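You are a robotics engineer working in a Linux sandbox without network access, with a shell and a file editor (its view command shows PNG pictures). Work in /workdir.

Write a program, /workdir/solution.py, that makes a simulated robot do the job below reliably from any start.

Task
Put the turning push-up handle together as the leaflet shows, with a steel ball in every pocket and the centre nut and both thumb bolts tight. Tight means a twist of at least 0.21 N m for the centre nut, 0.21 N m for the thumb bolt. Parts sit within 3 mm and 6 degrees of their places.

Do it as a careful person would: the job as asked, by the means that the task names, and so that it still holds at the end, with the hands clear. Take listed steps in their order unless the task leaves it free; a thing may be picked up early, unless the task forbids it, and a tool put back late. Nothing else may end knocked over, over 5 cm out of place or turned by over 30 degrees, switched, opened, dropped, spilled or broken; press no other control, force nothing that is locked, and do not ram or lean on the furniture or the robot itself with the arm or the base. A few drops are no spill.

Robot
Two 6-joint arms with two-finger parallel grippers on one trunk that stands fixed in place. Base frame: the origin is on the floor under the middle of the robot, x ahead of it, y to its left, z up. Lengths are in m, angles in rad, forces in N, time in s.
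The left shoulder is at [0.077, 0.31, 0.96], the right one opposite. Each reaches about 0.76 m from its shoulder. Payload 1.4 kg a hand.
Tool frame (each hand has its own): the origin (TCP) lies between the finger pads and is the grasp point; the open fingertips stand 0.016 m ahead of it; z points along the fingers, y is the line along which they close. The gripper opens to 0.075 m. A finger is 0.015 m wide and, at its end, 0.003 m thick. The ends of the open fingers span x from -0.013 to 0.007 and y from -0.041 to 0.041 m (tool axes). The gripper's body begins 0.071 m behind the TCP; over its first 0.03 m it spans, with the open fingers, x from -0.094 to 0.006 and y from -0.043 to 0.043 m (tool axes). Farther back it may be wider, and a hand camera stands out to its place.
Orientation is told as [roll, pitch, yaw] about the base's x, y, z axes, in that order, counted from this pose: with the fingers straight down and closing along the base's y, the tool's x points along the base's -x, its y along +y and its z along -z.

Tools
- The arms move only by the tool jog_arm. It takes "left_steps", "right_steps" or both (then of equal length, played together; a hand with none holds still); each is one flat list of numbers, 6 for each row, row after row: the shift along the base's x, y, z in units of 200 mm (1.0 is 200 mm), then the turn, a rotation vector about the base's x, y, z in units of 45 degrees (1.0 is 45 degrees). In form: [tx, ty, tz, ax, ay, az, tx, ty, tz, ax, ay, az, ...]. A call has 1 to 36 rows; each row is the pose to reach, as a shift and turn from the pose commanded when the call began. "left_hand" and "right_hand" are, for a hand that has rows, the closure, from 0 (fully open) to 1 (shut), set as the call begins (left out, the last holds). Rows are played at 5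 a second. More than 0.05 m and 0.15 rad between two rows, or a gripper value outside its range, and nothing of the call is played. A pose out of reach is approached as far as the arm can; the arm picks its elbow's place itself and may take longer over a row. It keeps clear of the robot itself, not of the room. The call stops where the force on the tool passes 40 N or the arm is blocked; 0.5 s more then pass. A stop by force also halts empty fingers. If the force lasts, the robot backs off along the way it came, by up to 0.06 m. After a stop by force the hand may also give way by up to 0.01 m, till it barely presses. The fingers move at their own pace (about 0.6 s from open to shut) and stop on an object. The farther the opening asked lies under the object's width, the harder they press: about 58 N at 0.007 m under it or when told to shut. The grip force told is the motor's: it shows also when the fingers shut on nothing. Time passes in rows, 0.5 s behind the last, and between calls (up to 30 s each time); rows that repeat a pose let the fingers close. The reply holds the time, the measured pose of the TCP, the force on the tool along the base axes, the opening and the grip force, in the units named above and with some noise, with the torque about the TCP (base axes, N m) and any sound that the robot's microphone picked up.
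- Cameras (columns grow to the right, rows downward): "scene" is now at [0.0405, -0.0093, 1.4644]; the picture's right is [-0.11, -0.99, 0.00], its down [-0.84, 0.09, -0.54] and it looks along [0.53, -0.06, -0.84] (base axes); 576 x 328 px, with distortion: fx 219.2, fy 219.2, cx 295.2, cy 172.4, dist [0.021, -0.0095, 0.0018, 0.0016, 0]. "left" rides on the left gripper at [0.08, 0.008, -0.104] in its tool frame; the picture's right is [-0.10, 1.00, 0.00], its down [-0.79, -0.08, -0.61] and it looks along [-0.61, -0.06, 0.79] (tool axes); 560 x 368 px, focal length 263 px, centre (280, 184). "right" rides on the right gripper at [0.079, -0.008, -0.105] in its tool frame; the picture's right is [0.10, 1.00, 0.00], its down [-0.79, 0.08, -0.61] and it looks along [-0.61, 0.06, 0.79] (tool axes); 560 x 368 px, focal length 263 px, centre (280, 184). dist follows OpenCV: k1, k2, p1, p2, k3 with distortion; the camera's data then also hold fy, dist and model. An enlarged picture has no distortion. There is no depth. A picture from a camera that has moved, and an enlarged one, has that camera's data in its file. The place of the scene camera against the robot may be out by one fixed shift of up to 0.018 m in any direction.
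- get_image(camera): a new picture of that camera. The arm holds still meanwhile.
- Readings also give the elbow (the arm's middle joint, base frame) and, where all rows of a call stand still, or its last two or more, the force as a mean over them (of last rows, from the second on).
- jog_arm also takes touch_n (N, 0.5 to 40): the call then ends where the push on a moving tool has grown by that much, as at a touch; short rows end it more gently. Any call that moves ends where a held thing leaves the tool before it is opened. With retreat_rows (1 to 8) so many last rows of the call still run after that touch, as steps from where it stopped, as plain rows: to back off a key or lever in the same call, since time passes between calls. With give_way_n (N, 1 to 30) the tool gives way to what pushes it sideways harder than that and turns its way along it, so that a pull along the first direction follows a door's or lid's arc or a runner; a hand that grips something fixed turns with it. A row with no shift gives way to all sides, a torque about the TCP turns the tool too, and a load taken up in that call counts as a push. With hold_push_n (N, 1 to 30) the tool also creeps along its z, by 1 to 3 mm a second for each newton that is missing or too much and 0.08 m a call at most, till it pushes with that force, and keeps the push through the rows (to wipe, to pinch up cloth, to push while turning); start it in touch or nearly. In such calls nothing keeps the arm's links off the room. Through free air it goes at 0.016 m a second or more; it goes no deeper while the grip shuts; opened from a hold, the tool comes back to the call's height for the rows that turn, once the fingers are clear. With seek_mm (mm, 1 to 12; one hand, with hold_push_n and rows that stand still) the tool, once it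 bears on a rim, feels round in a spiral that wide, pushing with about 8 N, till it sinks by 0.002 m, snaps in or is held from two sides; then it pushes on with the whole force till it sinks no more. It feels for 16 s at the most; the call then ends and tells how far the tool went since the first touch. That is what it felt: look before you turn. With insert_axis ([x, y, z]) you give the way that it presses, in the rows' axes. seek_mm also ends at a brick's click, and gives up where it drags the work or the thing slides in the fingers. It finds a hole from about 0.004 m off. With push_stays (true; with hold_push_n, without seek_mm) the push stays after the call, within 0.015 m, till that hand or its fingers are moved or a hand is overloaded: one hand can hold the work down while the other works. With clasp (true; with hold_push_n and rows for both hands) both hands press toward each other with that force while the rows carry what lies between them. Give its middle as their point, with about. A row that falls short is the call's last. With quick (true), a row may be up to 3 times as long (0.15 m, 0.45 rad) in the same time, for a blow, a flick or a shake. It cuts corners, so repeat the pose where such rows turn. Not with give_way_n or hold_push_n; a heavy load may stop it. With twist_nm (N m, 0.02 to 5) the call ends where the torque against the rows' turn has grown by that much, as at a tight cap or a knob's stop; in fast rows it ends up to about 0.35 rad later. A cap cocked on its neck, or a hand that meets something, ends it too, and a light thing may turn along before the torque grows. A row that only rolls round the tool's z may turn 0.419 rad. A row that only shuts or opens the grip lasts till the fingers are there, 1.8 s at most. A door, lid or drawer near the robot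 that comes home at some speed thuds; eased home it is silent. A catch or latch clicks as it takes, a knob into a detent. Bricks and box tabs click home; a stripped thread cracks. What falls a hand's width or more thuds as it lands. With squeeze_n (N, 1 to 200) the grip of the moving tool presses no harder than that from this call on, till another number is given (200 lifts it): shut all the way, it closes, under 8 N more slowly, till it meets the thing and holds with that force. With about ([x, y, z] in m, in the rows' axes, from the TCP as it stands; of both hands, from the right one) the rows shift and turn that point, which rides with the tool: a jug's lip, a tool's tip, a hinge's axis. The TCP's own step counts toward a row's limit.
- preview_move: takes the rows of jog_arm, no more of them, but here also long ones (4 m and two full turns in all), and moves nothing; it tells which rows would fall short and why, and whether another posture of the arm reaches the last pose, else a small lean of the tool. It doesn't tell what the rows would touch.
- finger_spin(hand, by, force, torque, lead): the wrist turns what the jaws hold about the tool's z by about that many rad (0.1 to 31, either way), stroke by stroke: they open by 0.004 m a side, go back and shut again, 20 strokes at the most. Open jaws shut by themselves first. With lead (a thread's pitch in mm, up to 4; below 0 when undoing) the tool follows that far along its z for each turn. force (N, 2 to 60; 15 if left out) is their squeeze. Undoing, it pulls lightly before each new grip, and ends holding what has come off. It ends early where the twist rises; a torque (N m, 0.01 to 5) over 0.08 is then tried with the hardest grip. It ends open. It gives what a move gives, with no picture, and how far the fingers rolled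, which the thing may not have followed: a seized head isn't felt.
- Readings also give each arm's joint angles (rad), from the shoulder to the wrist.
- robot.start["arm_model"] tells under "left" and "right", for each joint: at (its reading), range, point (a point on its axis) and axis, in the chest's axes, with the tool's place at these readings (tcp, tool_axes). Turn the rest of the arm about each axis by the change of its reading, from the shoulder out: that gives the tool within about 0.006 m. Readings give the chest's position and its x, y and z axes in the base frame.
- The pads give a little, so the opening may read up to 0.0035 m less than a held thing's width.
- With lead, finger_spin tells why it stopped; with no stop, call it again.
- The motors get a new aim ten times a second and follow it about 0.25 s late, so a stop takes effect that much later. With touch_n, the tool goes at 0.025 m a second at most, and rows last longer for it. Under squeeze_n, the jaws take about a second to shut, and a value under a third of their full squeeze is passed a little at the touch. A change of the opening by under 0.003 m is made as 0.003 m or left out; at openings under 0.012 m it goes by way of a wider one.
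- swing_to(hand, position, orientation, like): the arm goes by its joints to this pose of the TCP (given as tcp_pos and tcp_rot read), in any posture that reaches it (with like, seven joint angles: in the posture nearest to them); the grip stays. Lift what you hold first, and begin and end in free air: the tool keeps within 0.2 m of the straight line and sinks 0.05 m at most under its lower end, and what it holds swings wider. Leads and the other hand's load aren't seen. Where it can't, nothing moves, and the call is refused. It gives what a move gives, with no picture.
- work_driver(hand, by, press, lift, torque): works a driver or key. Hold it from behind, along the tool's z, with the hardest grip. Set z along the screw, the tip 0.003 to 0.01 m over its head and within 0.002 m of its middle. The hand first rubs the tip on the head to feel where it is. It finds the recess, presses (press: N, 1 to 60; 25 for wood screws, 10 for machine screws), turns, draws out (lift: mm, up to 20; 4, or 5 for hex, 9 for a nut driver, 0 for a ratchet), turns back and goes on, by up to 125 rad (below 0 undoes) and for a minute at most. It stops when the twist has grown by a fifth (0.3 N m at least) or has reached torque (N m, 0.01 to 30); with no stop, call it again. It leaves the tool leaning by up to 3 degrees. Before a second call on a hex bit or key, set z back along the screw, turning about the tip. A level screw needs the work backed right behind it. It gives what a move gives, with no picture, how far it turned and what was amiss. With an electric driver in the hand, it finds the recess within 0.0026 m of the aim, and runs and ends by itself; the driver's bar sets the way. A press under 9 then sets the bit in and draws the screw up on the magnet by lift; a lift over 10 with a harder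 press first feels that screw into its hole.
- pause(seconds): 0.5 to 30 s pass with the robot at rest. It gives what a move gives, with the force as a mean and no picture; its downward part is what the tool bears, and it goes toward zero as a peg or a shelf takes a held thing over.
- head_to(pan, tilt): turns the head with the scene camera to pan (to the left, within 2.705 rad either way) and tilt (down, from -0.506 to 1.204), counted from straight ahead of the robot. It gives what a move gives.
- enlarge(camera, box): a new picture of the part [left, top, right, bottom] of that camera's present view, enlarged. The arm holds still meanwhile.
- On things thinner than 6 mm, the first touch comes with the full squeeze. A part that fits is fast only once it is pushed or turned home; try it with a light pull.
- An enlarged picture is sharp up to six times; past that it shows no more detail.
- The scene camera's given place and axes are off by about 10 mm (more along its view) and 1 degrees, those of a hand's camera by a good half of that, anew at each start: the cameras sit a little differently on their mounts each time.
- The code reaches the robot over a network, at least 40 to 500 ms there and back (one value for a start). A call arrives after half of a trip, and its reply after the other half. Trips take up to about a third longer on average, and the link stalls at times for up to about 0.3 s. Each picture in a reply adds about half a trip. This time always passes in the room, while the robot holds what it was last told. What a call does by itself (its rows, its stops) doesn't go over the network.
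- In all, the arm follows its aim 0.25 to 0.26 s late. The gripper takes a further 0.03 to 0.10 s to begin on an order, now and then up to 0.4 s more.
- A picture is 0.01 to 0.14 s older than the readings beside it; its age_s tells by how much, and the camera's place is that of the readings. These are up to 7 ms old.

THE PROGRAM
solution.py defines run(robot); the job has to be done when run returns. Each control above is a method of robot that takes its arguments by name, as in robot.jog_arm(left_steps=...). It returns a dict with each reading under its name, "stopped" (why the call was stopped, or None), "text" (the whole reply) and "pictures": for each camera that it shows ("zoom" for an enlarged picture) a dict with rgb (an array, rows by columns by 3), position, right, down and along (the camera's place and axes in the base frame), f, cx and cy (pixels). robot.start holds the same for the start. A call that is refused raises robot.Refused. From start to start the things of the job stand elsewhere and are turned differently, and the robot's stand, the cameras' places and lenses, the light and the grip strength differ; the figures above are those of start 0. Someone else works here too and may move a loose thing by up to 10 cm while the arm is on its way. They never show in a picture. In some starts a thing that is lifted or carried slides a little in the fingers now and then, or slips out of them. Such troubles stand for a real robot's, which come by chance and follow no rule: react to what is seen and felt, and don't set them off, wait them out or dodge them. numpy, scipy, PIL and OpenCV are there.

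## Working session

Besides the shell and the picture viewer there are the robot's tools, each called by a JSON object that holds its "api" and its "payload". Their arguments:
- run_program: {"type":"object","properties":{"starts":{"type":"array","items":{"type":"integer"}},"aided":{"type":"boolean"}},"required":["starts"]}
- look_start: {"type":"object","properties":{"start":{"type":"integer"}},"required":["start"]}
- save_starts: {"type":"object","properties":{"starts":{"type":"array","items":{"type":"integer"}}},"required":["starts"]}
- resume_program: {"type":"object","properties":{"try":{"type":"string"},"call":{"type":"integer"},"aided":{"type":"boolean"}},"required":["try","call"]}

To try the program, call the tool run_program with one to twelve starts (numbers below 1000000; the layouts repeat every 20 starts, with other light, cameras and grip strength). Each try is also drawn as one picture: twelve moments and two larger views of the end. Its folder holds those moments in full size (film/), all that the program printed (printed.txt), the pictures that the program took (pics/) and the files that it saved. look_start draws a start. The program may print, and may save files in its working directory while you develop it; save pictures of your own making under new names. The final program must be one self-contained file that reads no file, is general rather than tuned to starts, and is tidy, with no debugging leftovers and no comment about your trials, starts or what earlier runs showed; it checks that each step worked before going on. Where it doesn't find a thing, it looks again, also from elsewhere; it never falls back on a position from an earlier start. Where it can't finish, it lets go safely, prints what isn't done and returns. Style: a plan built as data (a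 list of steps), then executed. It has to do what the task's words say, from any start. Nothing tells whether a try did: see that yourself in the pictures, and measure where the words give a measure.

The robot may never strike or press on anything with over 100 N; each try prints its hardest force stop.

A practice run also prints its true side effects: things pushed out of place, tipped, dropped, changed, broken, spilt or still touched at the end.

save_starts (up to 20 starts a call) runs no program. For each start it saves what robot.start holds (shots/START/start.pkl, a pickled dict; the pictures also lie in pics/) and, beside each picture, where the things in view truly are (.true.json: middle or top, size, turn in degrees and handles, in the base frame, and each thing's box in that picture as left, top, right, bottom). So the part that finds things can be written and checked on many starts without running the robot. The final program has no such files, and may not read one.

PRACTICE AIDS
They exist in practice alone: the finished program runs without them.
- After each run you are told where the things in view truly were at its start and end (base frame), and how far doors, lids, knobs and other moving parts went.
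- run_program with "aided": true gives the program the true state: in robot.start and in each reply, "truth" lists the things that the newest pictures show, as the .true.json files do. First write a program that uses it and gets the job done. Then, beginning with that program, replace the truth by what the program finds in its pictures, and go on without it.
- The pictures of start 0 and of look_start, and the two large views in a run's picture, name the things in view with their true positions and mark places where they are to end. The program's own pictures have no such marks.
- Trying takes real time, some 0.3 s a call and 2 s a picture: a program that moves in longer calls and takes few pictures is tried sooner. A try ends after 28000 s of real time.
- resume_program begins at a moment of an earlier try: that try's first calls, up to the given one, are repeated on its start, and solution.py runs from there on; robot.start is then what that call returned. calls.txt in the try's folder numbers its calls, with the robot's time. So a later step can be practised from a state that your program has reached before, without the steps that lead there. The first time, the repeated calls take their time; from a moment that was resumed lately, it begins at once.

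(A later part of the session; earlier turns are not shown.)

```bash
cd /workdir; cat src/g_calibrate.py src/h_grasp.py src/i_feel.py
```

```text
# ---------------------------------------------------------------- calibration

WIDE = (12, 9, 6, 4, 3, 2, 1.5, 1, 1)


def root(weight, floor):
    """Square root of an information matrix, after a floor is put under its spreads."""
    spread = np.linalg.inv(weight + belief(0.05, 0.5)) + np.linalg.inv(floor)
    return np.linalg.cholesky(np.linalg.inv(spread)).T


class Calibration:
    """Finds an arm's errors from the sight of its own fingers and of things that rest on the table."""

    def __init__(self, arm):
        self.arm, self.sightings, self.fingers = arm, [], None

    def add(self, view, found, thing):
        self.sightings.append((inverse(self.arm.hand, view.read, True), inv(view.camera) @ found.pose,
                               root(found.weight, belief(0.0007, 0.15 * DEG)), thing))

    def solve(self, fixed=()):
        """Fits the errors, with the places of the things seen; a sighting that doesn't agree counts little."""
        arm = self.arm
        things = list(dict.fromkeys(sighting[3] for sighting in self.sightings))
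        firmness = np.concatenate([[1 / (0.0003 if thing in fixed else 0.02)] * 2 + [2.0] for thing in things])

        def place(x, thing):
            dx, dy, turn = x[18:].reshape(-1, 3)[things.index(thing)]
            return moved(thing.pose, np.array([dx, dy, 0, 0, 0, turn]))

        def misses(x):
            arm.assume(x[:18])
            out = [x[:18] / ERROR_SPREADS, x[18:] * firmness]
            for q, seen, weight, thing in self.sightings:
                miss = weight @ offset(place(x, thing), arm.at(q) @ arm.mount @ seen)
                out.append(miss / (1 + miss @ miss / 25) ** 0.25)
            if self.fingers:
                seen, weight = self.fingers
                out.append(weight @ offset(np.eye(4), arm.mount @ seen))
            return np.concatenate(out)

        result = least_squares(misses, np.r_[arm.errors, np.zeros(len(firmness))], x_scale=0.01, max_nfev=12)
        arm.assume(result.x[:18])
        for thing, T in [(thing, place(result.x, thing)) for thing in things]:
            thing.pose = T
        note("  rms", np.sqrt(np.mean(result.fun ** 2)).round(2)) if len(self.sightings) >= 7 else 0  # DEV

    def see_fingers(self):
        """Finds where the camera sits, from the fingers at two openings."""
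        arm, views, shapes = self.arm, [], []
        for gap in (0.04, FULL_GAP):
            arm.open_to(gap, 4)
            view = arm.view(apply(arm.tool, (0, 0, 0.005)), 0.042)
            view.camera, view.screens = arm.mount, []
            views.append(view)
            shapes.append(finger_shape(arm.gap)[0])
        prior, fits = belief(0.008, 0.25 * DEG), []
        for depth in (-0.012, -0.006, 0, 0.006, 0.012):
            T = pose(p=depth * arm.mount[:3, 2])
            for view, shape in zip(views, shapes):
                start = slide(view, shape, T, 0.018, level=False)[0]
                fits.append(fit(views, shapes, start, prior, np.eye(4), spreads=WIDE[2:]))
        best = max(fits, key=lambda found: found.quality)
        note("  fingers", round(best.quality, 2))  # DEV
        if best.quality > 0.55:
            self.fingers = inv(arm.mount) @ best.pose, root(best.weight, belief(0.0002, 0.3 * DEG))


def search(view, thing, reach, prior, screens=(), turns=(0.0,), level=True):
    """The best fit of a thing that may be up to `reach` from where it is believed to be."""
    shape, starts = thing.kind.shape, []
    for turn in turns:
        starts.append(slide(view, shape, thing.pose @ pose(rz(turn)), reach, screens, level))
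    starts = [T for T, _ in sorted(starts, key=lambda start: -start[1])[:2]]
    fits = [fit([view], shape, T, prior, screens=screens, spreads=spreads) for T in starts for spreads in (WIDE, WIDE[3:])]
    return max(fits, key=lambda found: found.quality)


def calibrate(room, arm, base, fixed, count=7):
    """Looks at the base from postures that differ as much as can be."""
    arm.assume(np.zeros(18))
    arm.open_to(FULL_GAP)
    calibration, visited = Calibration(arm), []
    for attempt in range(2 * count):
        tools = room.vantages(arm, base.middle, 0.11 if attempt < 2 else 0.085, 0.04 if attempt < 2 else 0.025)
        if not len(tools):
            tools = room.vantages(arm, base.middle, 0.15)
        q = arm.joints(tools)
        if visited:
            apart = np.min([np.linalg.norm((q - seen) * (2, 1, 1, 1, 1.5, 0.8), axis=1) for seen in visited], 0)
            choice = np.argmax(np.minimum(apart, 1.4) - 0.1 * abs(q - visited[-1]).max(1))
        else:
            choice = np.argmin(abs(q[:, 3:]).sum(1))
        visited.append(q[choice])
        room.travel(arm, tools[choice])
        known = len(calibration.sightings)
        view = arm.view(base.middle, (0.13, 0.1, 0.085)[min(known, 2)])
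        reach = (0.045, 0.03, 0.015)[min(known, 2)]
        found = sighting(view, base, reach, room.screens(base))
        note("  cal", arm.hand, attempt, round(found.quality, 2), mm(offset(base.pose, found.pose)))  # DEV
        if found.quality > base.kind.clear:
            calibration.add(view, found, base)
            calibration.solve([base] if fixed else [])
        if not calibration.fingers and len(calibration.sightings) >= 3:
            calibration.see_fingers()
        if len(calibration.sightings) >= count and calibration.fingers:
            calibration.solve([base] if fixed else [])
            note("  errors", mm(arm.errors))  # DEV
            return
    raise Trouble(f"the {arm.hand} arm could not be calibrated on the base")


def sighting(view, thing, reach, screens):
    """Fits all six degrees of a large thing's pose, for a camera that may be some degrees out."""
    prior = belief(0.02, 0.1)
    best = search(view, thing, reach, prior, screens, (0.0, -0.08, 0.08), level=False)
    chance = np.random.default_rng(0)
    for _ in range(8):
        if best.quality > 0.75:
            break
        start = moved(best.pose, chance.normal(0, (0.002, 0.002, 0.005, 0.04, 0.04, 0.05)))
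        best = max(best, fit([view], thing.kind.shape, start, prior, screens=screens, spreads=WIDE),
                   key=lambda found: found.quality)
    return best
# ---------------------------------------------------------------- choosing grasps

SPARE = 0.014       # by how much the fingers open wider than the thing they take


@dataclass(eq=False)
class Grasps:
    tools: np.ndarray       # the tool's poses in the part's frame
    width: np.ndarray

    def __add__(self, other):
        return Grasps(np.concatenate([self.tools, other.tools]), np.concatenate([self.width, other.width]))


def pinch_point(depth):
    """The point between the pads that lies `depth` behind the fingertips."""
    return np.array([0.0005, 0, 0.016 - depth])


def pinches(kind, point, width, depth, yaws, pitches, leans=(0,)):
    """Grasps with a point of the part `depth` behind the fingertips; angles in degrees, as for tool_turn."""
    turns = [tool_turn(*np.multiply(angles, DEG)) for angles in itertools.product(yaws, pitches, leans)]
    tools, spheres = stack(np.array(turns), point, pinch_point(depth)), hand_spheres(width + 0.003)
    P = np.einsum("nij,kj->nki", tools[:, :3, :3], spheres[:, :3]) + tools[:, None, :3, 3]
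    tools = tools[(distance_to(kind.solids, P) - spheres[:, 3]).min(1) > -0.0005]
    return Grasps(tools, np.full(len(tools), width))


@functools.cache
def grasps_for(kind, to_fit=True):
    """The grasps with which a part can be fitted into the handle, or all with which it can be moved."""
    round_about, pitches = range(0, 360, 15), range(-30, 41, 10) if to_fit else range(-60, 61, 10)
    if kind is BALL:
        return pinches(kind, (0, 0, 0), 0.016, 0.0045, round_about, pitches, (-15, 0, 15))
    if kind is BUSH:
        return pinches(kind, (0, 0, 0.017), 0.02, 0.009, round_about, pitches)
    if kind is NUT:
        return pinches(kind, (0, 0, 0.011), 0.03, 0.006, range(0, 360, 60), pitches)
    if kind is UPRIGHT:
        return pinches(kind, (0, 0, 0.042), 0.022, 0.011, round_about, pitches)
    if kind is DISC:
        return (pinches(kind, (SOCKET_X, 0, 0.019), 0.032, 0.007, round_about, pitches)
                + pinches(kind, (-SOCKET_X, 0, 0.019), 0.032, 0.007, round_about, pitches))
    if kind is BAR:
        return pinches(kind, (0, 0, 0), 0.0325, 0.008, (0, 180), pitches, range(0, 360, 10))
    if to_fit:
        return pinches(kind, (0, 0, 0.085), 0.029, 0.007, range(0, 360, 10), (-55, -60, -65, -70))
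    pitches = range(-140, 141, 10)
    return (pinches(kind, (0, 0, 0.085), 0.029, 0.007, range(0, 360, 10), pitches)
            + pinches(kind, (0, 0, 0.062), 0.006, 0.004, range(0, 360, 10), pitches))


def alike(kind, T):
    """The poses in which a part is as good as at T."""
    if kind is BAR:
        return np.array([T @ pose(R) for R in (np.eye(3), rz(np.pi), rx(np.pi), ry(np.pi))])
    return np.array([T @ pose(rz(2 * np.pi * k / 36)) for k in range(36)])


def retreat(tools):
    """The direction in which a hand comes to a grasp and leaves it."""
    return unit(EZ - tools[..., :3, 2])


def strain(arm, tools):
    """A cost for postures near the arm's limits or far from upright; infinite beyond the limits."""
    q = arm.joints(tools)
    room = slack(q)
    slant = 0.5 * np.arccos(np.clip(-tools[..., 2, 2], -1, 1)) ** 2 + tools[..., 2, 1] ** 2
    return np.where(room > 0.06, 25 * np.maximum(0.3 - room, 0) ** 2 + 0.05 * q[..., 5] ** 2 + 3 * slant, np.inf)


def crowding(gaps, least=0.0):
    return np.where(gaps > least, np.maximum(1 - gaps / 0.006, 0) ** 2 + 0.3 * np.maximum(1 - gaps / 0.012, 0), np.inf)


@dataclass(eq=False)
class Way:
    """How an arm takes a thing from where it lies and brings it to a target."""
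    cost: float
    arm: Arm
    thing: Thing
    origin: np.ndarray
    grasp: np.ndarray
    width: float
    target: np.ndarray

    def tool_at(self, place):
        return place @ self.grasp


class Errand:
    """The ways to bring a thing to one of some target poses, coming from `rise` above; each target has its price."""

    def __init__(self, room, thing, grasps, targets, rise, prices=0.0):
        self.room, self.thing, self.grasps = room, thing, grasps
        self.targets, self.rise, self.prices, self.known = targets, rise, prices, {}

    def placing(self, arm, k):
        """The least cost of putting the thing down with one of the grasps, and its target."""
        if (arm, k) not in self.known:
            tools = self.targets @ self.grasps.tools[k]
            cost = self.prices + np.maximum(strain(arm, tools), strain(arm, all_shifted(tools, self.rise * EZ)))
            chosen = np.flatnonzero(np.isfinite(cost))
            gaps = [self.room.clearance(arm, all_shifted(tools[chosen], up * EZ), self.grasps.width[k] + 0.008,
                                        [self.thing]) for up in (0, self.rise / 2)] if len(chosen) else [[]]
            cost[chosen] += crowding(np.min(gaps, 0), -0.002)
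            self.known[arm, k] = cost.min(), self.targets[cost.argmin()]
        return self.known[arm, k]

    def picking(self, arm, origin):
        """What it costs to take the thing at a pose by each of the grasps."""
        tools = origin @ self.grasps.tools
        cost = np.maximum(strain(arm, tools), strain(arm, all_shifted(tools, 0.03 * retreat(tools))))
        cost[(tools[:, 2, 2] > -0.3) | (abs(tools[:, 2, 1]) > 0.6)] = np.inf
        for width in np.unique(self.grasps.width):
            chosen = np.flatnonzero(np.isfinite(cost) & (self.grasps.width == width))
            T = tools[chosen]
            if len(T):
                cost[chosen] += crowding(np.min([
                    self.room.clearance(arm, all_shifted(T, back * retreat(T)), width + SPARE, [self.thing],
                                        floor=TABLE_Z - 0.001) for back in (0, 0.012, 0.03)], 0))
        return cost

    def best(self, arms, origin=None):
        """The cheapest way, from where the thing lies or from another pose; None if there is none."""
        origin, way = self.thing.pose if origin is None else origin, None
        for arm in arms:
            costs = self.picking(arm, origin)
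            for k in np.argsort(costs)[:120]:
                if costs[k] >= (way.cost if way else np.inf):
                    break
                cost, target = self.placing(arm, k)
                if costs[k] + cost < (way.cost if way else np.inf):
                    way = Way(costs[k] + cost, arm, self.thing, origin, self.grasps.tools[k], self.grasps.width[k], target)
        return way


@dataclass(eq=False)
class Stance:
    """How an arm stands over a knob: it turns clockwise through the yaws, at one pitch."""
    cost: float
    arm: Arm
    pitch: float
    yaws: np.ndarray

    def tool(self, yaw, point, depth):
        return stack([tool_turn(yaw, self.pitch)], point, pinch_point(depth))[0]


def best_stance(room, arms, point, depth, gap, ignore, spans):
    """The cheapest stance over a point for a turn by one of the spans (degrees), or None."""
    best, yaws = None, np.arange(180, -180, -10) * DEG
    for arm, pitch in itertools.product(arms, np.array([0, 12, 20, 25, 30, 35, 40]) * DEG):
        tools = stack(np.array([tool_turn(yaw, pitch) for yaw in yaws]), point, pinch_point(depth))
        cost = np.maximum(strain(arm, tools), strain(arm, all_shifted(tools, 0.015 * EZ)))
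        chosen = np.flatnonzero(np.isfinite(cost))
        if len(chosen):
            cost[chosen] += crowding(room.clearance(arm, tools[chosen], gap, ignore), -0.002)
        for span in spans:
            steps = span // 10
            total = np.max([np.roll(cost, -k) for k in range(steps + 1)], 0) + 0.5 * (span < max(spans))
            if total.min() < (best.cost if best else np.inf):
                best = Stance(total.min(), arm, pitch, yaws[total.argmin()] - np.linspace(0, span * DEG, span // 7 + 1))
    return best
# ---------------------------------------------------------------- finding a hole by touch

PECK_DEPTH = 0.006
PECK_GRID = np.stack(np.meshgrid(*[np.arange(-42, 43) * 1e-4] * 2, indexing="ij"), -1)


class Feeler:
    """Brings a held part into a close fit. At the tool pose `level` it just touches at `point`."""

    def __init__(self, arm, level, point):
        self.arm, self.level, self.point = arm, level, point
        arm.line(shifted(level, 0.016 * EZ), 0.005)
        arm.come_to(shifted(level, 0.003 * EZ), tolerance=0.0007)
        self.lag, self.bias, self.rise, self.touching = arm.lag(), np.zeros(3), 0.009, False
        give = apply(arm.at(arm.bearing(level, -EZ, point)) @ inv(level), point) - point
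        self.stiffness, self.slant = -1 / give[2], give / -give[2] * (1, 1, 0)

    def aim(self, shift, force=0.0, pivot=None):
        T = shifted(self.level, shift + self.bias)
        if pivot is not None:
            side = unit(np.cross(EZ, self.point - pivot))
            T = turned(shifted(T, -(shift @ side) * side), shift @ side / norm(self.point - pivot) * EZ, pivot)
        return self.arm.bearing(T, -force * EZ, self.point) + self.lag

    def landing(self):
        """Where the part came down, and how far it has sunk."""
        shift = apply(self.arm.tool @ inv(self.level), self.point) - self.point
        return shift + min(shift[2], 0) * self.slant

    def pecks(self, count, pivot=None, spread=0.0016):
        """Sets the part down lightly again and again, each time where it is likeliest to go in, and yields how far
        it sank. With a pivot, the part is swung about that."""
        arm, odds = self.arm, (1 + (PECK_GRID ** 2).sum(-1) / spread ** 2) ** -2.5
        aside = 0.003 * unit(np.cross(EZ, shoulder(arm.hand) - self.point))
        for _ in range(count):
            wanted = np.r_[PECK_GRID.reshape(-1, 2)[ndimage.gaussian_filter(odds, 4).argmax()], 0]
            if self.touching:
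                start, top = arm.tool[2, 3], wanted + self.rise * EZ
                arm.play([self.aim(wanted, 0, pivot)] + [self.aim(top + aside)] * 2 + [self.aim(top, 0, pivot)])
                self.rise = np.clip(self.rise + 0.5 * (0.0028 - arm.tool[2, 3] + start), 0.003, 0.018)
            arm.play([self.aim(wanted + height * EZ, 0, pivot) for height in (0.003, 0.0015, 0)]
                     + [self.aim(wanted, share * PECK_DEPTH * self.stiffness, pivot) for share in (0.3, 0.6, 1, 1)])
            self.touching, landed = True, self.landing()
            yield -landed[2]
            self.bias[:2] = np.clip(self.bias + 0.4 * (wanted - landed), -0.004, 0.004)[:2]
            odds *= 1 - 0.75 * np.exp(-(((PECK_GRID - landed[:2]) ** 2).sum(-1) / 0.00055 ** 2) ** 2)

    def go_on_from_here(self, point):
        """Takes the present place as the new touch, for another point of the part."""
        shift = self.landing()
        self.level, self.point = shifted(self.level, shift), point
```

```bash
cd /workdir; cat src/k_bench.py src/m_plan.py
```

```text
# ---------------------------------------------------------------- the bench: what is where, taking and putting down

STOCK = {BASE: 1, DISC: 1, TRAY: 1, BLOCK: 1, BAR: 1, REST: 1, NUT: 1, BOLT: 2, BUSH: 1, UPRIGHT: 2, BALL: 6}
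SQUEEZE = {BALL: 15, BUSH: 30, DISC: 200, NUT: 25, UPRIGHT: 25, BAR: 40, BOLT: 25}
PARKED = {hand: pose(tool_turn(0.5 * side, 20 * DEG), (0.24, 0.43 * side, 1.05)) for hand, side in SIDE.items()}
DISC_SEAT = 0.028
BAR_SEAT = DISC_SEAT + SOCKET_FLOOR + SHOULDER + BAR_HALF


class Bench:
    """The arms, the loose things, and the handle as far as it is built."""

    def __init__(self, robot):
        self.robot, self.room, self.table = robot, Room(), None
        self.arms = [Arm(robot, hand) for hand in SIDE]
        self.head_error = None
        self.handle = {}        # the parts that are in place, by the names of their places
        self.blanks = []

    def loose(self, kind):
        return [thing for thing in self.room.things if thing.kind is kind and thing not in self.handle.values()]

    def pocket(self, k):
        return pose(p=apply(self.handle["base"].pose, POCKETS[k] + (PLATE_TOP + BALL_RADIUS) * EZ))

    def empty_pockets(self):
        return [k for k in range(len(POCKETS)) if ("ball", k) not in self.handle]

    def is_parked(self, arm):
        return norm((arm.tool - PARKED[arm.hand])[:3, 3]) < 0.04

    def park(self, but=None):
        for arm in self.arms:
            if arm is not but and not self.is_parked(arm):
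                self.room.travel(arm, PARKED[arm.hand])

    # ------------------------------------------------------------ looking with the head

    def survey(self):
        """Finds everything anew."""
        self.park()
        view = head_picture(self.robot)
        finder = Finder(view, self.blanks)
        if self.head_error is None:
            self.head_error = pose(p=-finder.height_error() * EZ)
        view.camera = self.head_error @ view.camera
        self.table = Table(finder)
        finder.keep_to(self.table)
        self.find_handle(finder)
        built = list(self.handle.values())
        counts = {kind: count - sum(part.kind is kind for part in built) for kind, count in STOCK.items()}
        self.room.things, self.room.furniture = built + finder.find_all(counts), self.table.solids()
        self.claim_balls()
        surveyed(self, finder)  # DEV

    def find_handle(self, finder):
        """Finds the handle by its topmost large part. Balls that show are left to be found again."""
        name, kind, rise = next(entry for entry in (("bar", BAR, BAR_SEAT - 0.016), ("disc", DISC, DISC_SEAT),
                                                    ("base", BASE, 0)) if entry[0] in self.handle or entry[1] is BASE)
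        found = finder.candidates(kind, 3, rise)
        if not found or found[0][0] < SURE:
            raise Trouble(f"the handle's {name} isn't in view")
        self.move_handle(self.handle.setdefault(name, found[0][1]), found[0][1].pose)
        if kind is BASE:
            self.handle = {place: part for place, part in self.handle.items() if part.kind is not BALL}
        for part in self.handle.values():
            finder.explain(part)

    def claim_balls(self):
        for ball, k in itertools.product(self.loose(BALL), self.empty_pockets()):
            if norm((ball.pose - self.pocket(k))[:2, 3]) < 0.006:
                ball.pose, self.handle["ball", k] = self.pocket(k), ball

    def move_handle(self, part, seen):
        """Moves the whole handle so that one of its parts is where it was seen."""
        turn = heading(seen[:3, 0]) - heading(part.pose[:3, 0])
        R = rz(wrap(turn, 2 * np.pi / part.kind.fold) if part.kind in (BASE, DISC, BAR) else 0.0)
        change = pose(R, seen[:3, 3] - R @ part.pose[:3, 3])
        for other in self.handle.values():
            other.pose = change @ other.pose

    # ------------------------------------------------------------ looking with the hands

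    def look_round(self, kind):
        """Looks down on the table with the hands' cameras for a thing that the head doesn't see."""
        for across, along in itertools.product((0.25, 0.65, -0.25, -0.65), (-0.45, 0.3)):
            point = apply(self.table.pose, self.table.half * (along, across, 0))
            arm = min(self.arms, key=lambda arm: norm(shoulder(arm.hand) - point))
            point -= max(norm((point - shoulder(arm.hand))[:2]) - 0.45, 0) * unit((point - shoulder(arm.hand)) * (1, 1, 0))
            tools = self.room.vantages(arm, point, 0.17, 0.03)
            if not len(tools):
                continue
            self.park(arm)
            self.room.travel(arm, tools[np.argmin(unit(point - (tools @ arm.mount)[:, :3, 3])[:, 2])])
            finder = Finder(overhead([arm.view(point, 1.0)]), self.blanks)
            finder.keep_to(self.table)
            for thing in self.room.things:
                finder.explain(thing, 0.005)
            self.room.things += finder.find(kind, STOCK[kind] - sum(thing.kind is kind for thing in self.room.things))
            self.claim_balls()
            note("  look round", point, [x[:3] for x in finder.log[:4]])  # DEV
            if sum(thing.kind is kind for thing in self.room.things) == STOCK[kind]:
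                return

    def see_loose(self, arm, thing, reach):
        """Measures a loose thing. Its offset is put down to the arm, so that its neighbours stay its neighbours."""
        view = arm.view(apply(thing.pose, skin(thing.kind)), reach + 0.003)
        prior, screens = resting(thing, 0.004, 0.002), self.room.screens(thing)
        found = search(view, thing, reach, prior, screens)
        if thing.kind in (BAR, BOLT):
            found = best_fit([view], thing.kind.shape, found.pose, prior, screens, enough=0.75)
        note("  loose", thing.kind.name, round(found.quality, 2), found.count, mm(offset(thing.pose, found.pose)))  # DEV
        if found.quality < thing.kind.clear:
            self.blanks.append(Thing(thing.kind, thing.pose))
            raise Trouble(f"the {thing.kind.name} isn't where it was seen")
        miss = thing.middle - Thing(thing.kind, found.pose).middle
        thing.pose = shifted(found.pose, miss)
        arm.nudge(miss)

    def see_load(self, arm):
        """Measures how the thing sits in the fingers."""
        thing, tool = Thing(arm.load.kind, arm.held), arm.tool
        if abs(arm.gap - arm.way.width) > 0.005:
            raise Trouble(f"the {thing.kind.name} isn't in the fingers")
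        view = arm.view(apply(thing.pose, skin(thing.kind)), 0.006)
        view.screens.pop()
        axes, roll = tool[:3, :3].T, {BOLT: 0.3, BAR: 0.15}.get(thing.kind, 0.01)
        prior = play_about(thing, apply(tool, pinch_point(0.007)), axes * [[0.003], [0.0015], [0.003]],
                           np.vstack([axes * [[0.03], [0.07], [0.03]], roll * thing.axis]))
        found = best_fit([view], thing.kind.shape, thing.pose, prior, tries=20 * (thing.kind in (BAR, BOLT)))
        if found.quality < 0.8:
            found = max(found, search(view, thing, 0.008, prior, level=False), key=lambda other: other.quality)
        if found.quality < 0.6 and thing.kind is not BALL:
            found = max(found, best_fit([view], thing.kind.shape, thing.pose, prior / 9, tries=40, enough=0.7),
                        key=lambda other: other.quality)
        note("  load", round(found.quality, 2), found.count, mm(offset(thing.pose, found.pose)), arm.gap)  # DEV
        if found.quality < thing.kind.clear:
            raise Trouble(f"the {thing.kind.name} can't be made out in the fingers")
        arm.grip = inv(arm.tool) @ found.pose

    def measure(self, arm, part, points=None, turn=0.02, reach=0.006, turns=(0.0,), level=True):
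        """Fits a part of the handle near where it should be."""
        points = apply(part.pose, skin(part.kind)) if points is None else points
        view, screens = arm.view(points, reach + 0.002), self.room.screens(part)
        found = search(view, part, reach, belief(0.003, (0.005, 0.005, turn)), screens, turns, level)
        note("  part", part.kind.name, round(found.quality, 2), found.count, mm(offset(part.pose, found.pose)))  # DEV
        return found

    def see_handle(self, arm, part, points=None, **options):
        """Measures where the handle is, by one of its parts."""
        for reach in (0.006, 0.016):
            found = self.measure(arm, part, points, reach=reach, **options)
            if found.quality > part.kind.clear:
                self.move_handle(part, found.pose)
                return found
        raise Trouble(f"the handle's {part.kind.name} isn't where it was")

    # ------------------------------------------------------------ taking and putting down

    def fetch(self, kind, targets, rise, prices=0.0):
        """Takes a loose part in a way that can bring it to one of the targets; returns the arm that holds it."""
        if not self.loose(kind):
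            self.look_round(kind)
        if not self.loose(kind):
            raise Trouble(f"no {kind.name} was found")
        for _ in range(3):
            errands = [Errand(self.room, thing, grasps_for(kind), targets, rise, prices) for thing in self.loose(kind)]
            ways = [way for way in (errand.best(self.arms) for errand in errands) if way]
            if ways:
                way = min(ways, key=lambda way: way.cost + 0.3 * self.is_parked(way.arm))
                self.take(way)
                return way.arm
            self.move_within_reach(errands)
        raise Trouble(f"the {kind.name} can't be taken so as to fit it")

    def move_within_reach(self, errands):
        """Puts a thing down elsewhere on the table, or turned, so that its errand can be done."""
        for errand in errands:
            thing, options = errand.thing, []
            for T in self.resting_places(thing):
                onward = errand.best(self.arms, T)
                if onward:
                    options.append((onward.cost, T))
            ways = []
            for cost, T in sorted(options, key=lambda option: option[0])[:40]:
                targets = T[None] if thing.kind is BOLT else alike(thing.kind, T)[::1 if thing.kind is BAR else 6]
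                way = Errand(self.room, thing, grasps_for(thing.kind, False), targets, 0.03, cost).best(self.arms)
                ways += [way] if way else []
                if len(ways) > 4:
                    break
            if ways:
                way = min(ways, key=lambda way: way.cost)
                self.take(way)
                self.put_down(way.arm, way.target)
                return
        raise Trouble(f"the {errands[0].thing.kind.name} is out of reach")

    def resting_places(self, thing, count=90):
        """Free poses on the table, within easy reach, in which a thing would rest."""
        spots = self.table.free_spots(0.03 + thing.kind.radius / 2)
        reach = np.min([np.linalg.norm((spots - shoulder(hand))[:, :2], axis=1) for hand in SIDE], 0)
        spots, poses, chance = spots[(reach > 0.2) & (reach < 0.52)], SIGNS[thing.kind][1][0][1], self.room.chance
        solids, places = self.room.solids([thing]), []
        for _ in range(40 * count):
            T = poses[chance.integers(len(poses))]
            T = shifted(T, (chance.choice(spots) - Thing(thing.kind, T).middle) * (1, 1, 0))
            if distance_to(solids, apply(T, skin(thing.kind))).min() > 0.018:
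                places.append(T)
            if len(places) == count:
                break
        return places

    def take(self, way):
        arm, thing, tool = way.arm, way.thing, way.origin @ way.grasp
        note(" take", thing.kind.name, thing.middle, arm.hand, "cost", round(way.cost, 2), slants(way))  # DEV
        self.park(arm)
        back = retreat(tool)
        hovers = np.array([shifted(tool, distance * back) for distance in (0.03, 0.045, 0.06, 0.08)])
        free = np.minimum(self.room.clearance(arm, hovers, way.width + SPARE), 0.02) - np.arange(4) * 1e-4
        hover = (0.03, 0.045, 0.06, 0.08)[np.argmax(np.where(slack(arm.joints(hovers)) > 0.04, free, -1))]
        arm.open_to(way.width + SPARE)
        self.room.travel(arm, shifted(tool, hover * back))
        try:
            for distance, reach in ((hover, 0.018), (0.015, 0.005)):
                if distance < hover:
                    arm.line(shifted(tool, distance * back))
                before = Thing(thing.kind, thing.pose)
                self.see_loose(arm, thing, reach)
                turn = offset(before.pose, thing.pose)[3:] if thing.kind in (NUT, DISC) else swing(before.axis, thing.axis)
                tool = turned(tool, turn, thing.middle)
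                if norm((arm.tool - shifted(tool, distance * back))[:2, 3]) > 0.005:
                    arm.line(shifted(tool, distance * back))
            arm.come_to(tool, back)
            arm.open_to(0, 5, squeeze_n=SQUEEZE[thing.kind])
            if abs(arm.gap - way.width) > 0.005:
                self.blanks.append(Thing(thing.kind, thing.pose))
                arm.open_to(max(way.width, arm.gap) + SPARE, 3)
                raise Trouble(f"the fingers missed the {thing.kind.name}")
            way.origin = thing.pose
            arm.load, arm.grip, arm.way, thing.pose = thing, inv(arm.tool) @ thing.pose, way, None
            arm.back_off(0.01)
            arm.back_off(0.03, back)
        finally:
            way.origin = shifted(way.origin, -arm.stand[:3, 3])
            arm.assume(arm.errors)
            way.origin = shifted(way.origin, arm.stand[:3, 3])
        self.see_load(arm)

    def tool_for(self, arm, place):
        """The tool's pose that has the load at a place, turned about the vertical as its way was planned."""
        tool = place @ inv(arm.grip)
        if arm.load.kind is BAR:
            return tool
        return turned(tool, offset(tool, arm.way.target @ arm.way.grasp)[5] * EZ, place[:3, 3])

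    def let_go(self, arm, place, wider=0.012, back=None):
        """Opens the fingers on a thing that now rests at a place, and leaves it."""
        arm.open_to(arm.gap + wider, 4)
        thing, arm.load = arm.load, None
        thing.pose = place
        arm.back_off(0.04, retreat(arm.tool) if back is None else back)
        return thing

    def put_down(self, arm, place):
        """Sets the load down on the table."""
        kind = arm.load.kind

        def tool():
            held = Thing(kind, arm.way.tool_at(place) @ arm.grip)
            return shifted(turned(arm.way.tool_at(place), swing(held.axis, Thing(kind, place).axis), held.middle),
                           Thing(kind, place).middle - held.middle)

        self.room.travel(arm, shifted(tool(), 0.025 * EZ))
        self.see_load(arm)
        arm.come_to(shifted(tool(), 0.003 * EZ))
        arm.press(tool(), 1.0, arm.tool[:3, 3])
        self.let_go(arm, place)

    def make_safe(self):
        """Puts back what a hand holds and takes the hands away."""
        for arm in self.arms:
            if self.is_parked(arm):
                continue
            if arm.load:
                try:
                    arm.back_off(0.03)
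                    if abs(arm.gap - arm.way.width) < 0.005:
                        self.put_down(arm, arm.way.origin)
                except Trouble as trouble:
                    print(f"while putting the {arm.load.kind.name} back: {trouble}")
            if arm.load:
                self.room.things.remove(arm.load)
                arm.load = None
            arm.relax()
            arm.open_to(arm.gap + 0.01, 3)
            arm.back_off(0.03, retreat(arm.tool))
        self.park()
# ---------------------------------------------------------------- the plan

@dataclass
class Step:
    what: str
    action: callable
    arguments: tuple = ()


PLAN = [
    Step("find the parts", Bench.survey),
    Step("calibrate the arms", calibrate_arms),
    *(Step(f"put ball {count} into a pocket", fill_pocket, (count,)) for count in range(1, 7)),
    Step("see that every pocket holds a ball", count_balls),
    Step("put the bush on the stud", fit_bush),
    Step("put the disc on the bush", fit_disc),
    Step("press the disc home", press_disc),
    Step("put the nut on the stud", start_nut),
    Step("tighten the nut", tighten, ("nut",)),
    Step("put the first upright into its socket", fit_upright, (1,)),
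    Step("put the second upright into its socket", fit_upright, (-1,)),
    Step("put the bar on the uprights", fit_bar),
    Step("put the first bolt in", start_bolt, (1,)),
    Step("tighten the first bolt", tighten, (("bolt", 1),)),
    Step("put the second bolt in", start_bolt, (-1,)),
    Step("tighten the second bolt", tighten, (("bolt", -1),)),
    Step("take the hands away", hands_clear),
]
TRIES = 5


def carry_out(bench, step):
    """Does a step; after any trouble the hands let go, everything is looked at anew and the step is begun again."""
    for attempt in range(TRIES):
        try:
            if attempt:
                bench.make_safe()
                bench.survey()
            step.action(bench, *step.arguments)
            return True
        except (Trouble, bench.robot.Refused) as trouble:
            print(f"{step.what}: {trouble}")
    return False


def run(robot):
    bench = Bench(robot)
    for index, step in enumerate(PLAN):
        if not carry_out(bench, step):
            print("Not done: " + "; ".join(left.what for left in PLAN[index:]))
            try:
                bench.make_safe()
            except (Trouble, robot.Refused) as trouble:
                print(f"while letting go: {trouble}")
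            return
    print("The handle is put together.")
```

```bash
cd /workdir; cat src/l_steps.py
```

```text
# ---------------------------------------------------------------- the steps of the job

ORIGIN = np.zeros(3)


def calibrate_arms(bench):
    """Calibrates both arms on the base, then sets the head's camera by them."""
    base = bench.handle["base"]
    seen = base.pose
    for k, arm in enumerate(sorted(bench.arms, key=lambda arm: norm(shoulder(arm.hand) - base.middle))):
        bench.park(arm)
        calibrate(bench.room, arm, base, fixed=k > 0)
    bench.head_error = base.pose @ inv(seen) @ bench.head_error
    measured = base.middle
    bench.survey()
    if norm((base.middle - measured)[:2]) > 0.004:
        bench.head_error = seen @ inv(shifted(base.pose, measured - base.middle)) @ bench.head_error
        raise Trouble("the base was moved meanwhile")


def hover(bench, arm, place, height, part, points=None):
    """Brings the load over its place and measures both. `place` gives that place as the handle now stands."""
    T = shifted(bench.tool_for(arm, place()), height * EZ)
    if norm((T - arm.tool)[:3, 3]) > 0.03:
        bench.room.travel(arm, T)
    else:
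        arm.come_to(T)
    bench.see_load(arm)
    bench.see_handle(arm, part, points)


def feel_in(bench, arm, place, depth, count=14):
    """Sets the load into the close fit whose mouth it touches at `place`; tells whether it sank by `depth`."""
    feeler = Feeler(arm, bench.tool_for(arm, place), place[:3, 3])
    for n, sunk in enumerate(feeler.pecks(count)):
        note("  peck", n, mm(feeler.landing()))  # DEV
        if sunk > depth:
            return True
    arm.relax()
    arm.back_off(0.008)
    return False


def check_seated(bench, arm, name, part, tolerance=0.002, **options):
    """Looks whether a part that was let go sits in its place; only then does it count as part of the handle."""
    found = bench.measure(arm, part, reach=0.003, **options)
    if found.quality < part.kind.clear or norm((found.pose - part.pose)[:3, 3]) > tolerance + 0.002:
        raise Trouble(f"the {part.kind.name} doesn't sit in its place")
    bench.handle[name] = part


def fill_pocket(bench, count):
    """Puts balls into empty pockets till so many are filled."""
    while len(POCKETS) - len(bench.empty_pockets()) < count:
        if not bench.loose(BALL):
            bench.look_round(BALL)
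            if len(POCKETS) - len(bench.empty_pockets()) >= count:
                return
        k = bench.empty_pockets()[0]
        arm = bench.fetch(BALL, alike(BALL, bench.pocket(k)), 0.03)
        hover(bench, arm, lambda: bench.pocket(k), 0.025, bench.handle["base"])
        ball = Thing(BALL, arm.held)
        arm.come_to(shifted(arm.way.tool_at(arm.way.target), 0.002 * EZ + bench.pocket(k)[:3, 3]
                            - (arm.way.tool_at(arm.way.target) @ arm.grip)[:3, 3]))
        ball = bench.let_go(arm, bench.pocket(k), 0.009)
        ball_dev(bench, arm, ball)  # DEV
        check_seated(bench, arm, ("ball", k), ball)


def count_balls(bench):
    bench.survey()
    fill_pocket(bench, len(POCKETS))


def fit_bush(bench):
    base = bench.handle["base"]

    def at(height):
        return shifted(base.pose, height * EZ)

    arm = bench.fetch(BUSH, alike(BUSH, at(PLATE_TOP)), 0.06)
    for height in (0.02, 0.007, 0.007):
        hover(bench, arm, lambda: at(STUD_STEP), height, base)
        if height < 0.01 and feel_in(bench, arm, at(STUD_STEP), 0.003):
            break
    else:
        raise Trouble("the bush doesn't go over the stud")
    lower(arm, bench.tool_for(arm, at(PLATE_TOP + 0.002)))
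    check_seated(bench, arm, "bush", bench.let_go(arm, at(PLATE_TOP), back=EZ))


def lower(arm, T):
    """Lowers the load, which its fit guides, to the height that it has with the tool at T."""
    for _ in range(3):
        lacking = (arm.tool - T)[2, 3]
        if lacking < 0.0015:
            return
        arm.follow(spaced(arm.goal, shifted(arm.goal, -min(lacking, (arm.goal - T)[2, 3] + 0.012) * EZ), 0.002))


def foresight(bench, disc):
    """How hard the later steps would be with the disc at this pose."""
    room, total = bench.room, 0.0
    bar = Thing(BAR, shifted(disc, (BAR_SEAT - DISC_SEAT) * EZ))
    tools = (alike(BAR, bar.pose)[:2, None] @ pinches(BAR, ORIGIN, 0.0325, 0.008, (0,), range(-30, 41, 10)).tools).reshape(-1, 4, 4)
    arm = min(bench.arms, key=lambda arm: sum(norm(shoulder(arm.hand) - thing.middle) for thing in bench.loose(BAR)))
    total += min(4.0, (strain(arm, tools) + crowding(room.clearance(arm, tools, 0.04))).min())
    for side in (1, -1):
        hole = shifted(bar.pose, side * SOCKET_X * bar.axis)
        stance = best_stance(room, bench.arms, hole[:3, 3] + 0.02 * EZ, 0.0045, 0.04, (), (120, 60))
        total += min(stance.cost, 6.0) if stance else 8.0
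    return total


def fit_disc(bench):
    base = bench.handle["base"]

    def at(height):
        return shifted(base.pose, height * EZ)

    targets = alike(DISC, at(DISC_SEAT))
    prices = np.tile([foresight(bench, T) for T in targets[:18]], 2)
    note("  prices", prices[:18].round(1))  # DEV
    arm = bench.fetch(DISC, targets, 0.05, prices - prices.min())
    for height in (0.026, 0.007, 0.007):
        hover(bench, arm, lambda: at(STUD_STEP), height, base)
        if height < 0.01 and feel_in(bench, arm, at(STUD_STEP), 0.0018):
            break
    else:
        raise Trouble("the disc doesn't go over the bush")
    arm.press(arm.tool, 3.0, arm.held[:3, 3])
    place = standing(base.pose[:2, 3], heading(arm.held[:3, 0]), arm.held[2, 3])
    arm.relax()
    check_seated(bench, arm, "disc", bench.let_go(arm, place), 0.004)


def press_disc(bench):
    """Pushes the disc home with a fingertip on each side of the stud."""
    base, disc = bench.handle["base"], bench.handle["disc"]
    gap = 0.026
    for force in (22, 28, 32):
        stance = best_stance(bench.room, bench.arms, disc.pose[:3, 3] + 0.011 * EZ, 0, gap, [base, bench.handle["bush"]], (0,))
        if not stance:
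            raise Trouble("the disc's middle is out of reach")
        arm, yaw = stance.arm, stance.yaws[0]

        def top():
            return apply(disc.pose, 0.008 * EZ)

        def tool(height):
            return stance.tool(yaw, top() + (height + 0.006 * np.sin(stance.pitch)) * EZ, 0)

        bench.park(arm)
        arm.open_to(gap)
        bench.room.travel(arm, tool(0.035))
        bench.see_handle(arm, disc)
        arm.come_to(tool(0.003))
        for share in np.linspace(0.15, 1, 7):
            level = shifted(tool(0), (arm.tool - tool(0))[2, 3] * EZ)
            arm.press(level, share * force, top(), 3)
            note("  press", round(share * force), mm(offset(tool(0), arm.tool)), arm.force)  # DEV
        arm.relax()
        arm.back_off(0.035)
        bench.see_handle(arm, disc)
        found = bench.measure(arm, base)
        height = (disc.pose - found.pose)[2, 3]
        note("  disc height", mm(height))  # DEV
        base.pose = shifted(disc.pose @ inv(pose(disc.pose[:3, :3])) @ pose(base.pose[:3, :3]), -DISC_SEAT * EZ)
        if found.quality > base.kind.clear and height < DISC_SEAT + 0.0025:
            return
    raise Trouble("the disc doesn't go home")


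def start_nut(bench):
    base, disc = bench.handle["base"], bench.handle["disc"]

    def at(height):
        return shifted(base.pose, height * EZ)

    arm = bench.fetch(NUT, alike(NUT, at(STUD_TOP - 0.008)), 0.04)
    for height in (0.022, 0.007, 0.007):
        hover(bench, arm, lambda: at(STUD_TOP), height, disc)
        if height < 0.01 and feel_in(bench, arm, at(STUD_TOP), 0.003):
            break
    else:
        raise Trouble("the nut doesn't go on the stud")
    lower(arm, bench.tool_for(arm, at(STUD_TOP - 0.008)))
    place = standing(base.pose[:2, 3], heading(arm.held[:3, 0]), at(STUD_TOP - 0.008)[2, 3])
    arm.relax()
    check_seated(bench, arm, "nut", bench.let_go(arm, place), turn=0.3)


UPRIGHT_WAY = [  # rows, then tilt (degrees), shift inward, height, push inward and push down at their end
    (0, 9, -0.003, 0.004, 0, 0), (6, 9, -0.003, -0.001, 0, 0.7), (12, 9, 0.001, -0.002, 1.0, 1.5),
    (14, 0, 0, -0.005, 0.3, 2.0), (8, 0, 0, -0.0085, 0, 3.0), (4, 0, 0, -0.0085, 0, 0.5)]


def fit_upright(bench, side):
    """Sets the upright's foot tilted into the socket's mouth, draws it against the rim and rights it."""
    disc = bench.handle["disc"]

    def at(height):
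        return disc.pose @ pose(p=(side * SOCKET_X, 0, height))

    arm = bench.fetch(UPRIGHT, alike(UPRIGHT, at(SOCKET_FLOOR)), 0.045)
    for attempt in range(4):
        hover(bench, arm, lambda: at(SOCKET_TOP), 0.022, disc)
        level, mouth = bench.tool_for(arm, at(SOCKET_TOP)), at(SOCKET_TOP)[:3, 3]
        inward = rz((0, 0, 0.5, -0.5)[attempt]) @ unit((shoulder(arm.hand) - mouth) * (1, 1, 0))

        def tilted(angle, along, height):
            return shifted(turned(level, angle * DEG * np.cross(EZ, inward), mouth), along * inward + height * EZ)

        arm.line(tilted(9, -0.003, 0.016), 0.005)
        arm.come_to(tilted(*UPRIGHT_WAY[0][1:4]))
        keys = np.vstack([np.linspace(a[1:], b[1:], b[0] + 1)[1:] for a, b in zip(UPRIGHT_WAY, UPRIGHT_WAY[1:])])
        lag = arm.lag()
        arm.play([arm.bearing(tilted(*key[:3]), key[3] * inward - key[4] * EZ, mouth) + lag for key in keys])
        note("  foot", mm((arm.held - at(SOCKET_FLOOR))[:3, 3]), round(tilt(arm.held) / DEG, 1))  # DEV
        if (arm.held - at(SOCKET_FLOOR))[2, 3] < 0.003:
            check_seated(bench, arm, ("upright", side), bench.let_go(arm, at(SOCKET_FLOOR)))
            return
        arm.relax()
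        arm.back_off(0.025)
    raise Trouble("the upright doesn't go into its socket")


UPRIGHT_PAIR = Shape().join(UPRIGHT.shape, (SOCKET_X, 0, 0)).join(UPRIGHT.shape, (-SOCKET_X, 0, 0))


def see_uprights(bench, arm, over):
    """Measures the uprights from both sides of the held bar, whose tool pose over them is `over`."""
    disc, uprights = bench.handle["disc"], [bench.handle["upright", side] for side in (1, -1)]
    points, views = np.vstack([apply(part.pose, skin(UPRIGHT)) for part in uprights]), []
    across = unit(over[:3, 1] * (1, 1, 0))
    for aside in (0.033, -0.033):
        poses = np.array([shifted(over, share * aside * across + 0.005 * EZ) for share in (1, 0.7, 0.4, 0)])
        free = bench.room.clearance(arm, poses, arm.gap, load=arm.load, grip=arm.grip) > 0.006
        arm.line(poses[np.argmax(free & (slack(arm.joints(poses)) > 0.04) | (np.arange(4) == 3))])
        views.append(arm.view(points, 0.01))
    pair = Thing(Kind("uprights", UPRIGHT_PAIR, [], 0.03, 0.07, 2), shifted(disc.pose, SOCKET_FLOOR * EZ))
    prior, screens = belief((0.003, 0.003, 0.002), (0.003, 0.003, 0.02)), bench.room.screens(pair, uprights)
    found = best_fit(views, UPRIGHT_PAIR, pair.pose, prior, screens, enough=0.75)
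    note("  pair", round(found.quality, 2), found.count, mm(offset(pair.pose, found.pose)))  # DEV
    if found.quality < UPRIGHT.clear:
        raise Trouble("the uprights aren't where they were")
    bench.move_handle(disc, shifted(found.pose, -SOCKET_FLOOR * EZ))
    arm.line(over)


def fit_bar(bench):
    """Feels one end of the bar onto its spigot, and then, if it hasn't followed, swings the other end onto its own."""
    disc = bench.handle["disc"]

    def at(height):
        T = shifted(disc.pose, (BAR_SEAT - DISC_SEAT + height) * EZ)
        return min(alike(BAR, T), key=lambda other: norm(offset(other, arm.way.target)[3:]))

    def slope():
        return abs(arm.held[2, 0])

    arm = bench.fetch(BAR, alike(BAR, shifted(disc.pose, (BAR_SEAT - DISC_SEAT) * EZ)), 0.04)
    spigot = SPIGOT_TOP - SHOULDER
    hover(bench, arm, lambda: at(0), 0.032, disc)
    for _ in range(5):
        see_uprights(bench, arm, bench.tool_for(arm, at(0.03)))
        arm.come_to(bench.tool_for(arm, at(0.012)))
        arm.open_to(0, 5, squeeze_n=6)
        bench.see_load(arm)
        level, middle = bench.tool_for(arm, at(spigot)), at(spigot)[:3, 3]
        feeler = Feeler(arm, level, middle)
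        for sunk in feeler.pecks(20):
            note("  peck a", mm(feeler.landing()))  # DEV
            if sunk > 0.0008:
                bench.see_load(arm)
                if slope() > 1.8 * DEG or sunk > 0.0035:
                    break
        if slope() > 1.8 * DEG:
            low, high = sorted((apply(arm.held, (side * SOCKET_X, 0, 0)) for side in (1, -1)), key=lambda end: end[2])
            feeler.go_on_from_here(high)
            for sunk in feeler.pecks(25, low, 0.003):
                note("  peck b", mm(feeler.landing()))  # DEV
                if sunk > 0.0018:
                    break
        arm.press(arm.tool, 4.0, middle)
        bench.see_load(arm)
        note("  bar", mm((arm.held - at(0))[:3, 3]), round(slope() / DEG, 1))  # DEV
        if slope() < 1.2 * DEG and (arm.held - at(0))[2, 3] < 0.002:
            arm.relax()
            check_seated(bench, arm, "bar", bench.let_go(arm, shifted(disc.pose, (BAR_SEAT - DISC_SEAT) * EZ), 0.014))
            return
        arm.play([arm.joints(shifted(level, height * EZ)) + feeler.lag for height in np.linspace(-0.003, 0.008, 6)])
        arm.open_to(0, 3, squeeze_n=SQUEEZE[BAR])
        arm.back_off(0.017)
        bench.see_load(arm)
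    raise Trouble("the bar doesn't go onto the uprights")


def start_bolt(bench, side):
    """Feeds a bolt's tip into the upright's bore and lets the bolt slide down to the thread."""
    bar = bench.handle["bar"]

    def at(height):
        return bar.pose @ pose(p=(side * SOCKET_X, 0, height))

    mouth, home = SPIGOT_TOP - SHOULDER - BAR_HALF, BAR_HALF - BOLT_SHANK + 0.004
    arm = bench.fetch(BOLT, alike(BOLT, at(-0.022)), 0.05)
    for height in (0.025, 0.013, 0.013, 0.013):
        hover(bench, arm, lambda: at(mouth), height, bar, at(BAR_HALF)[:3, 3] + 0.02 * np.r_[np.eye(3), -np.eye(3)])
        if height < 0.02 and feel_in(bench, arm, at(mouth), 0.0035, 8):
            break
    else:
        raise Trouble("the bolt doesn't go into its hole")
    lower(arm, bench.tool_for(arm, at(-0.02)))
    arm.relax()
    bolt = bench.let_go(arm, at(home), 0.017, unit(0.5 * EZ - arm.tool[:3, 2] * (1, 1, 0)))
    bench.handle["bolt", side] = bolt


def tighten(bench, name):
    """Turns a knob down stroke by stroke till it bears, then tightens it with the hardest grip."""
    knob = bench.handle[name]
    height, depth, lead = {NUT: (0.011, 0.006, 0.00125), BOLT: (BOLT_LENGTH - 0.004, 0.0045, 0.001)}[knob.kind]
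    gap = 0.042

    def point():
        return apply(knob.pose, height * EZ)

    def at(yaw, rise=0.0):
        return stance.tool(yaw, point() + rise * EZ, depth)

    def look():
        found = bench.see_handle(arm, knob, point() + 0.016 * np.r_[np.eye(3), -np.eye(3)], turn=0.5,
                                 turns=(0, 0.35, 0.7), level=False)
        knob.pose = standing(knob.pose[:2, 3], heading(found.pose[:3, 0]), knob.pose[2, 3])

    def twist():
        return (arm.torque + np.cross(arm.tool[:3, 3] - point(), arm.force))[2]

    def grip(squeeze):
        arm.come_to(at(stance.yaws[0]), stops=(0.0,))
        arm.open_to(0, 4, squeeze_n=squeeze)
        if abs(arm.gap - 0.029) > 0.005:
            raise Trouble(f"the fingers missed the {knob.kind.name}")

    def go_back(yaws):
        arm.open_to(gap, 2)
        arm.follow([at(yaw, 0.005) for yaw in yaws[::-1]])

    stance = best_stance(bench.room, bench.arms, point(), depth, gap, [knob], (120, 60))
    if not stance:
        raise Trouble(f"the {knob.kind.name} is out of reach")
    arm, friction, press = stance.arm, [0.05], 8.0
    note(" stance", arm.hand, round(stance.cost, 2), round(stance.pitch / DEG), (stance.yaws[[0, -1]] / DEG).round())  # DEV
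    bench.park(arm)
    arm.open_to(gap)
    bench.room.travel(arm, at(stance.yaws[0], 0.025))
    look()
    arm.come_to(at(stance.yaws[0], 0.006))
    total, bears = 0.0, False
    for stroke in itertools.count():
        if total > 12 * 2 * np.pi or press > 26:
            raise Trouble(f"the {knob.kind.name} doesn't get tight")
        if stroke % 2 == 0 or bears:
            look()
        grip(200 if bears else 20)
        start = arm.tool
        if bears:
            reached = wrench_down(bench, stance, point(), press, twist, np.median(friction))
            if reached > TIGHT:
                break
            bears, press = reached > 0.12, press + 5 * (reached > 0.12)
        else:
            lag = arm.lag()
            bears = arm.play([arm.bearing(at(yaw), -1.5 * EZ, point()) + lag for yaw in stance.yaws[1:]], twist_nm=0.15)
            friction += [] if bears else [twist()]
        turn = -offset(start, arm.tool)[5]
        note("  stroke", stroke, round(turn / DEG), mm(offset(at(stance.yaws[0] - turn), arm.tool)[:3]), round(twist(), 2), arm.gap)  # DEV
        total += max(turn, 0.3)
        knob.pose = shifted(turned(knob.pose, -turn * EZ, point()), -lead * turn / (2 * np.pi) * EZ)
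        go_back(stance.yaws[stance.yaws > stance.yaws[0] - turn - 0.05])
    arm.open_to(gap, 3)
    arm.back_off(0.03)


TIGHT = 0.34


def wrench_down(bench, stance, point, press, twist, friction):
    """Turns a gripped knob in small steps till the twist is well over what is asked; returns the twist reached.
    The hand presses down and pushes against the turn, so that the handle stays put."""
    arm, start, twists = stance.arm, stance.arm.tool, [0.0] * 3
    lever = (point - bench.handle["base"].middle) * (1, 1, 0)
    counter = 0.8 * np.cross(EZ, lever) / (lever @ lever + 0.01 ** 2)
    for k, turn in enumerate(np.arange(0, np.ptp(stance.yaws), 2.5 * DEG)):
        now = max(np.mean(twists[-3:]), 0)
        force = (press + 12 * now) * min(1, (k + 1) / 2) * -EZ + now * counter
        arm.play([arm.bearing(turned(start, -turn * EZ, point), force, point, -now)] * 3)
        twists.append(twist() - friction)
        note("   wrench", k, round(twists[-1], 2), round(offset(start, arm.tool)[5] / DEG, 1), mm(offset(turned(start, -turn * EZ, point), arm.tool)[:3]), arm.force)  # DEV
        if np.mean(twists[-3:]) > TIGHT or k > 11 and np.mean(twists[-3:]) < np.mean(twists[-10:-7]) + 0.01:
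            break
    arm.relax()
    return np.mean(twists[-3:])


def hands_clear(bench):
    bench.park()
```

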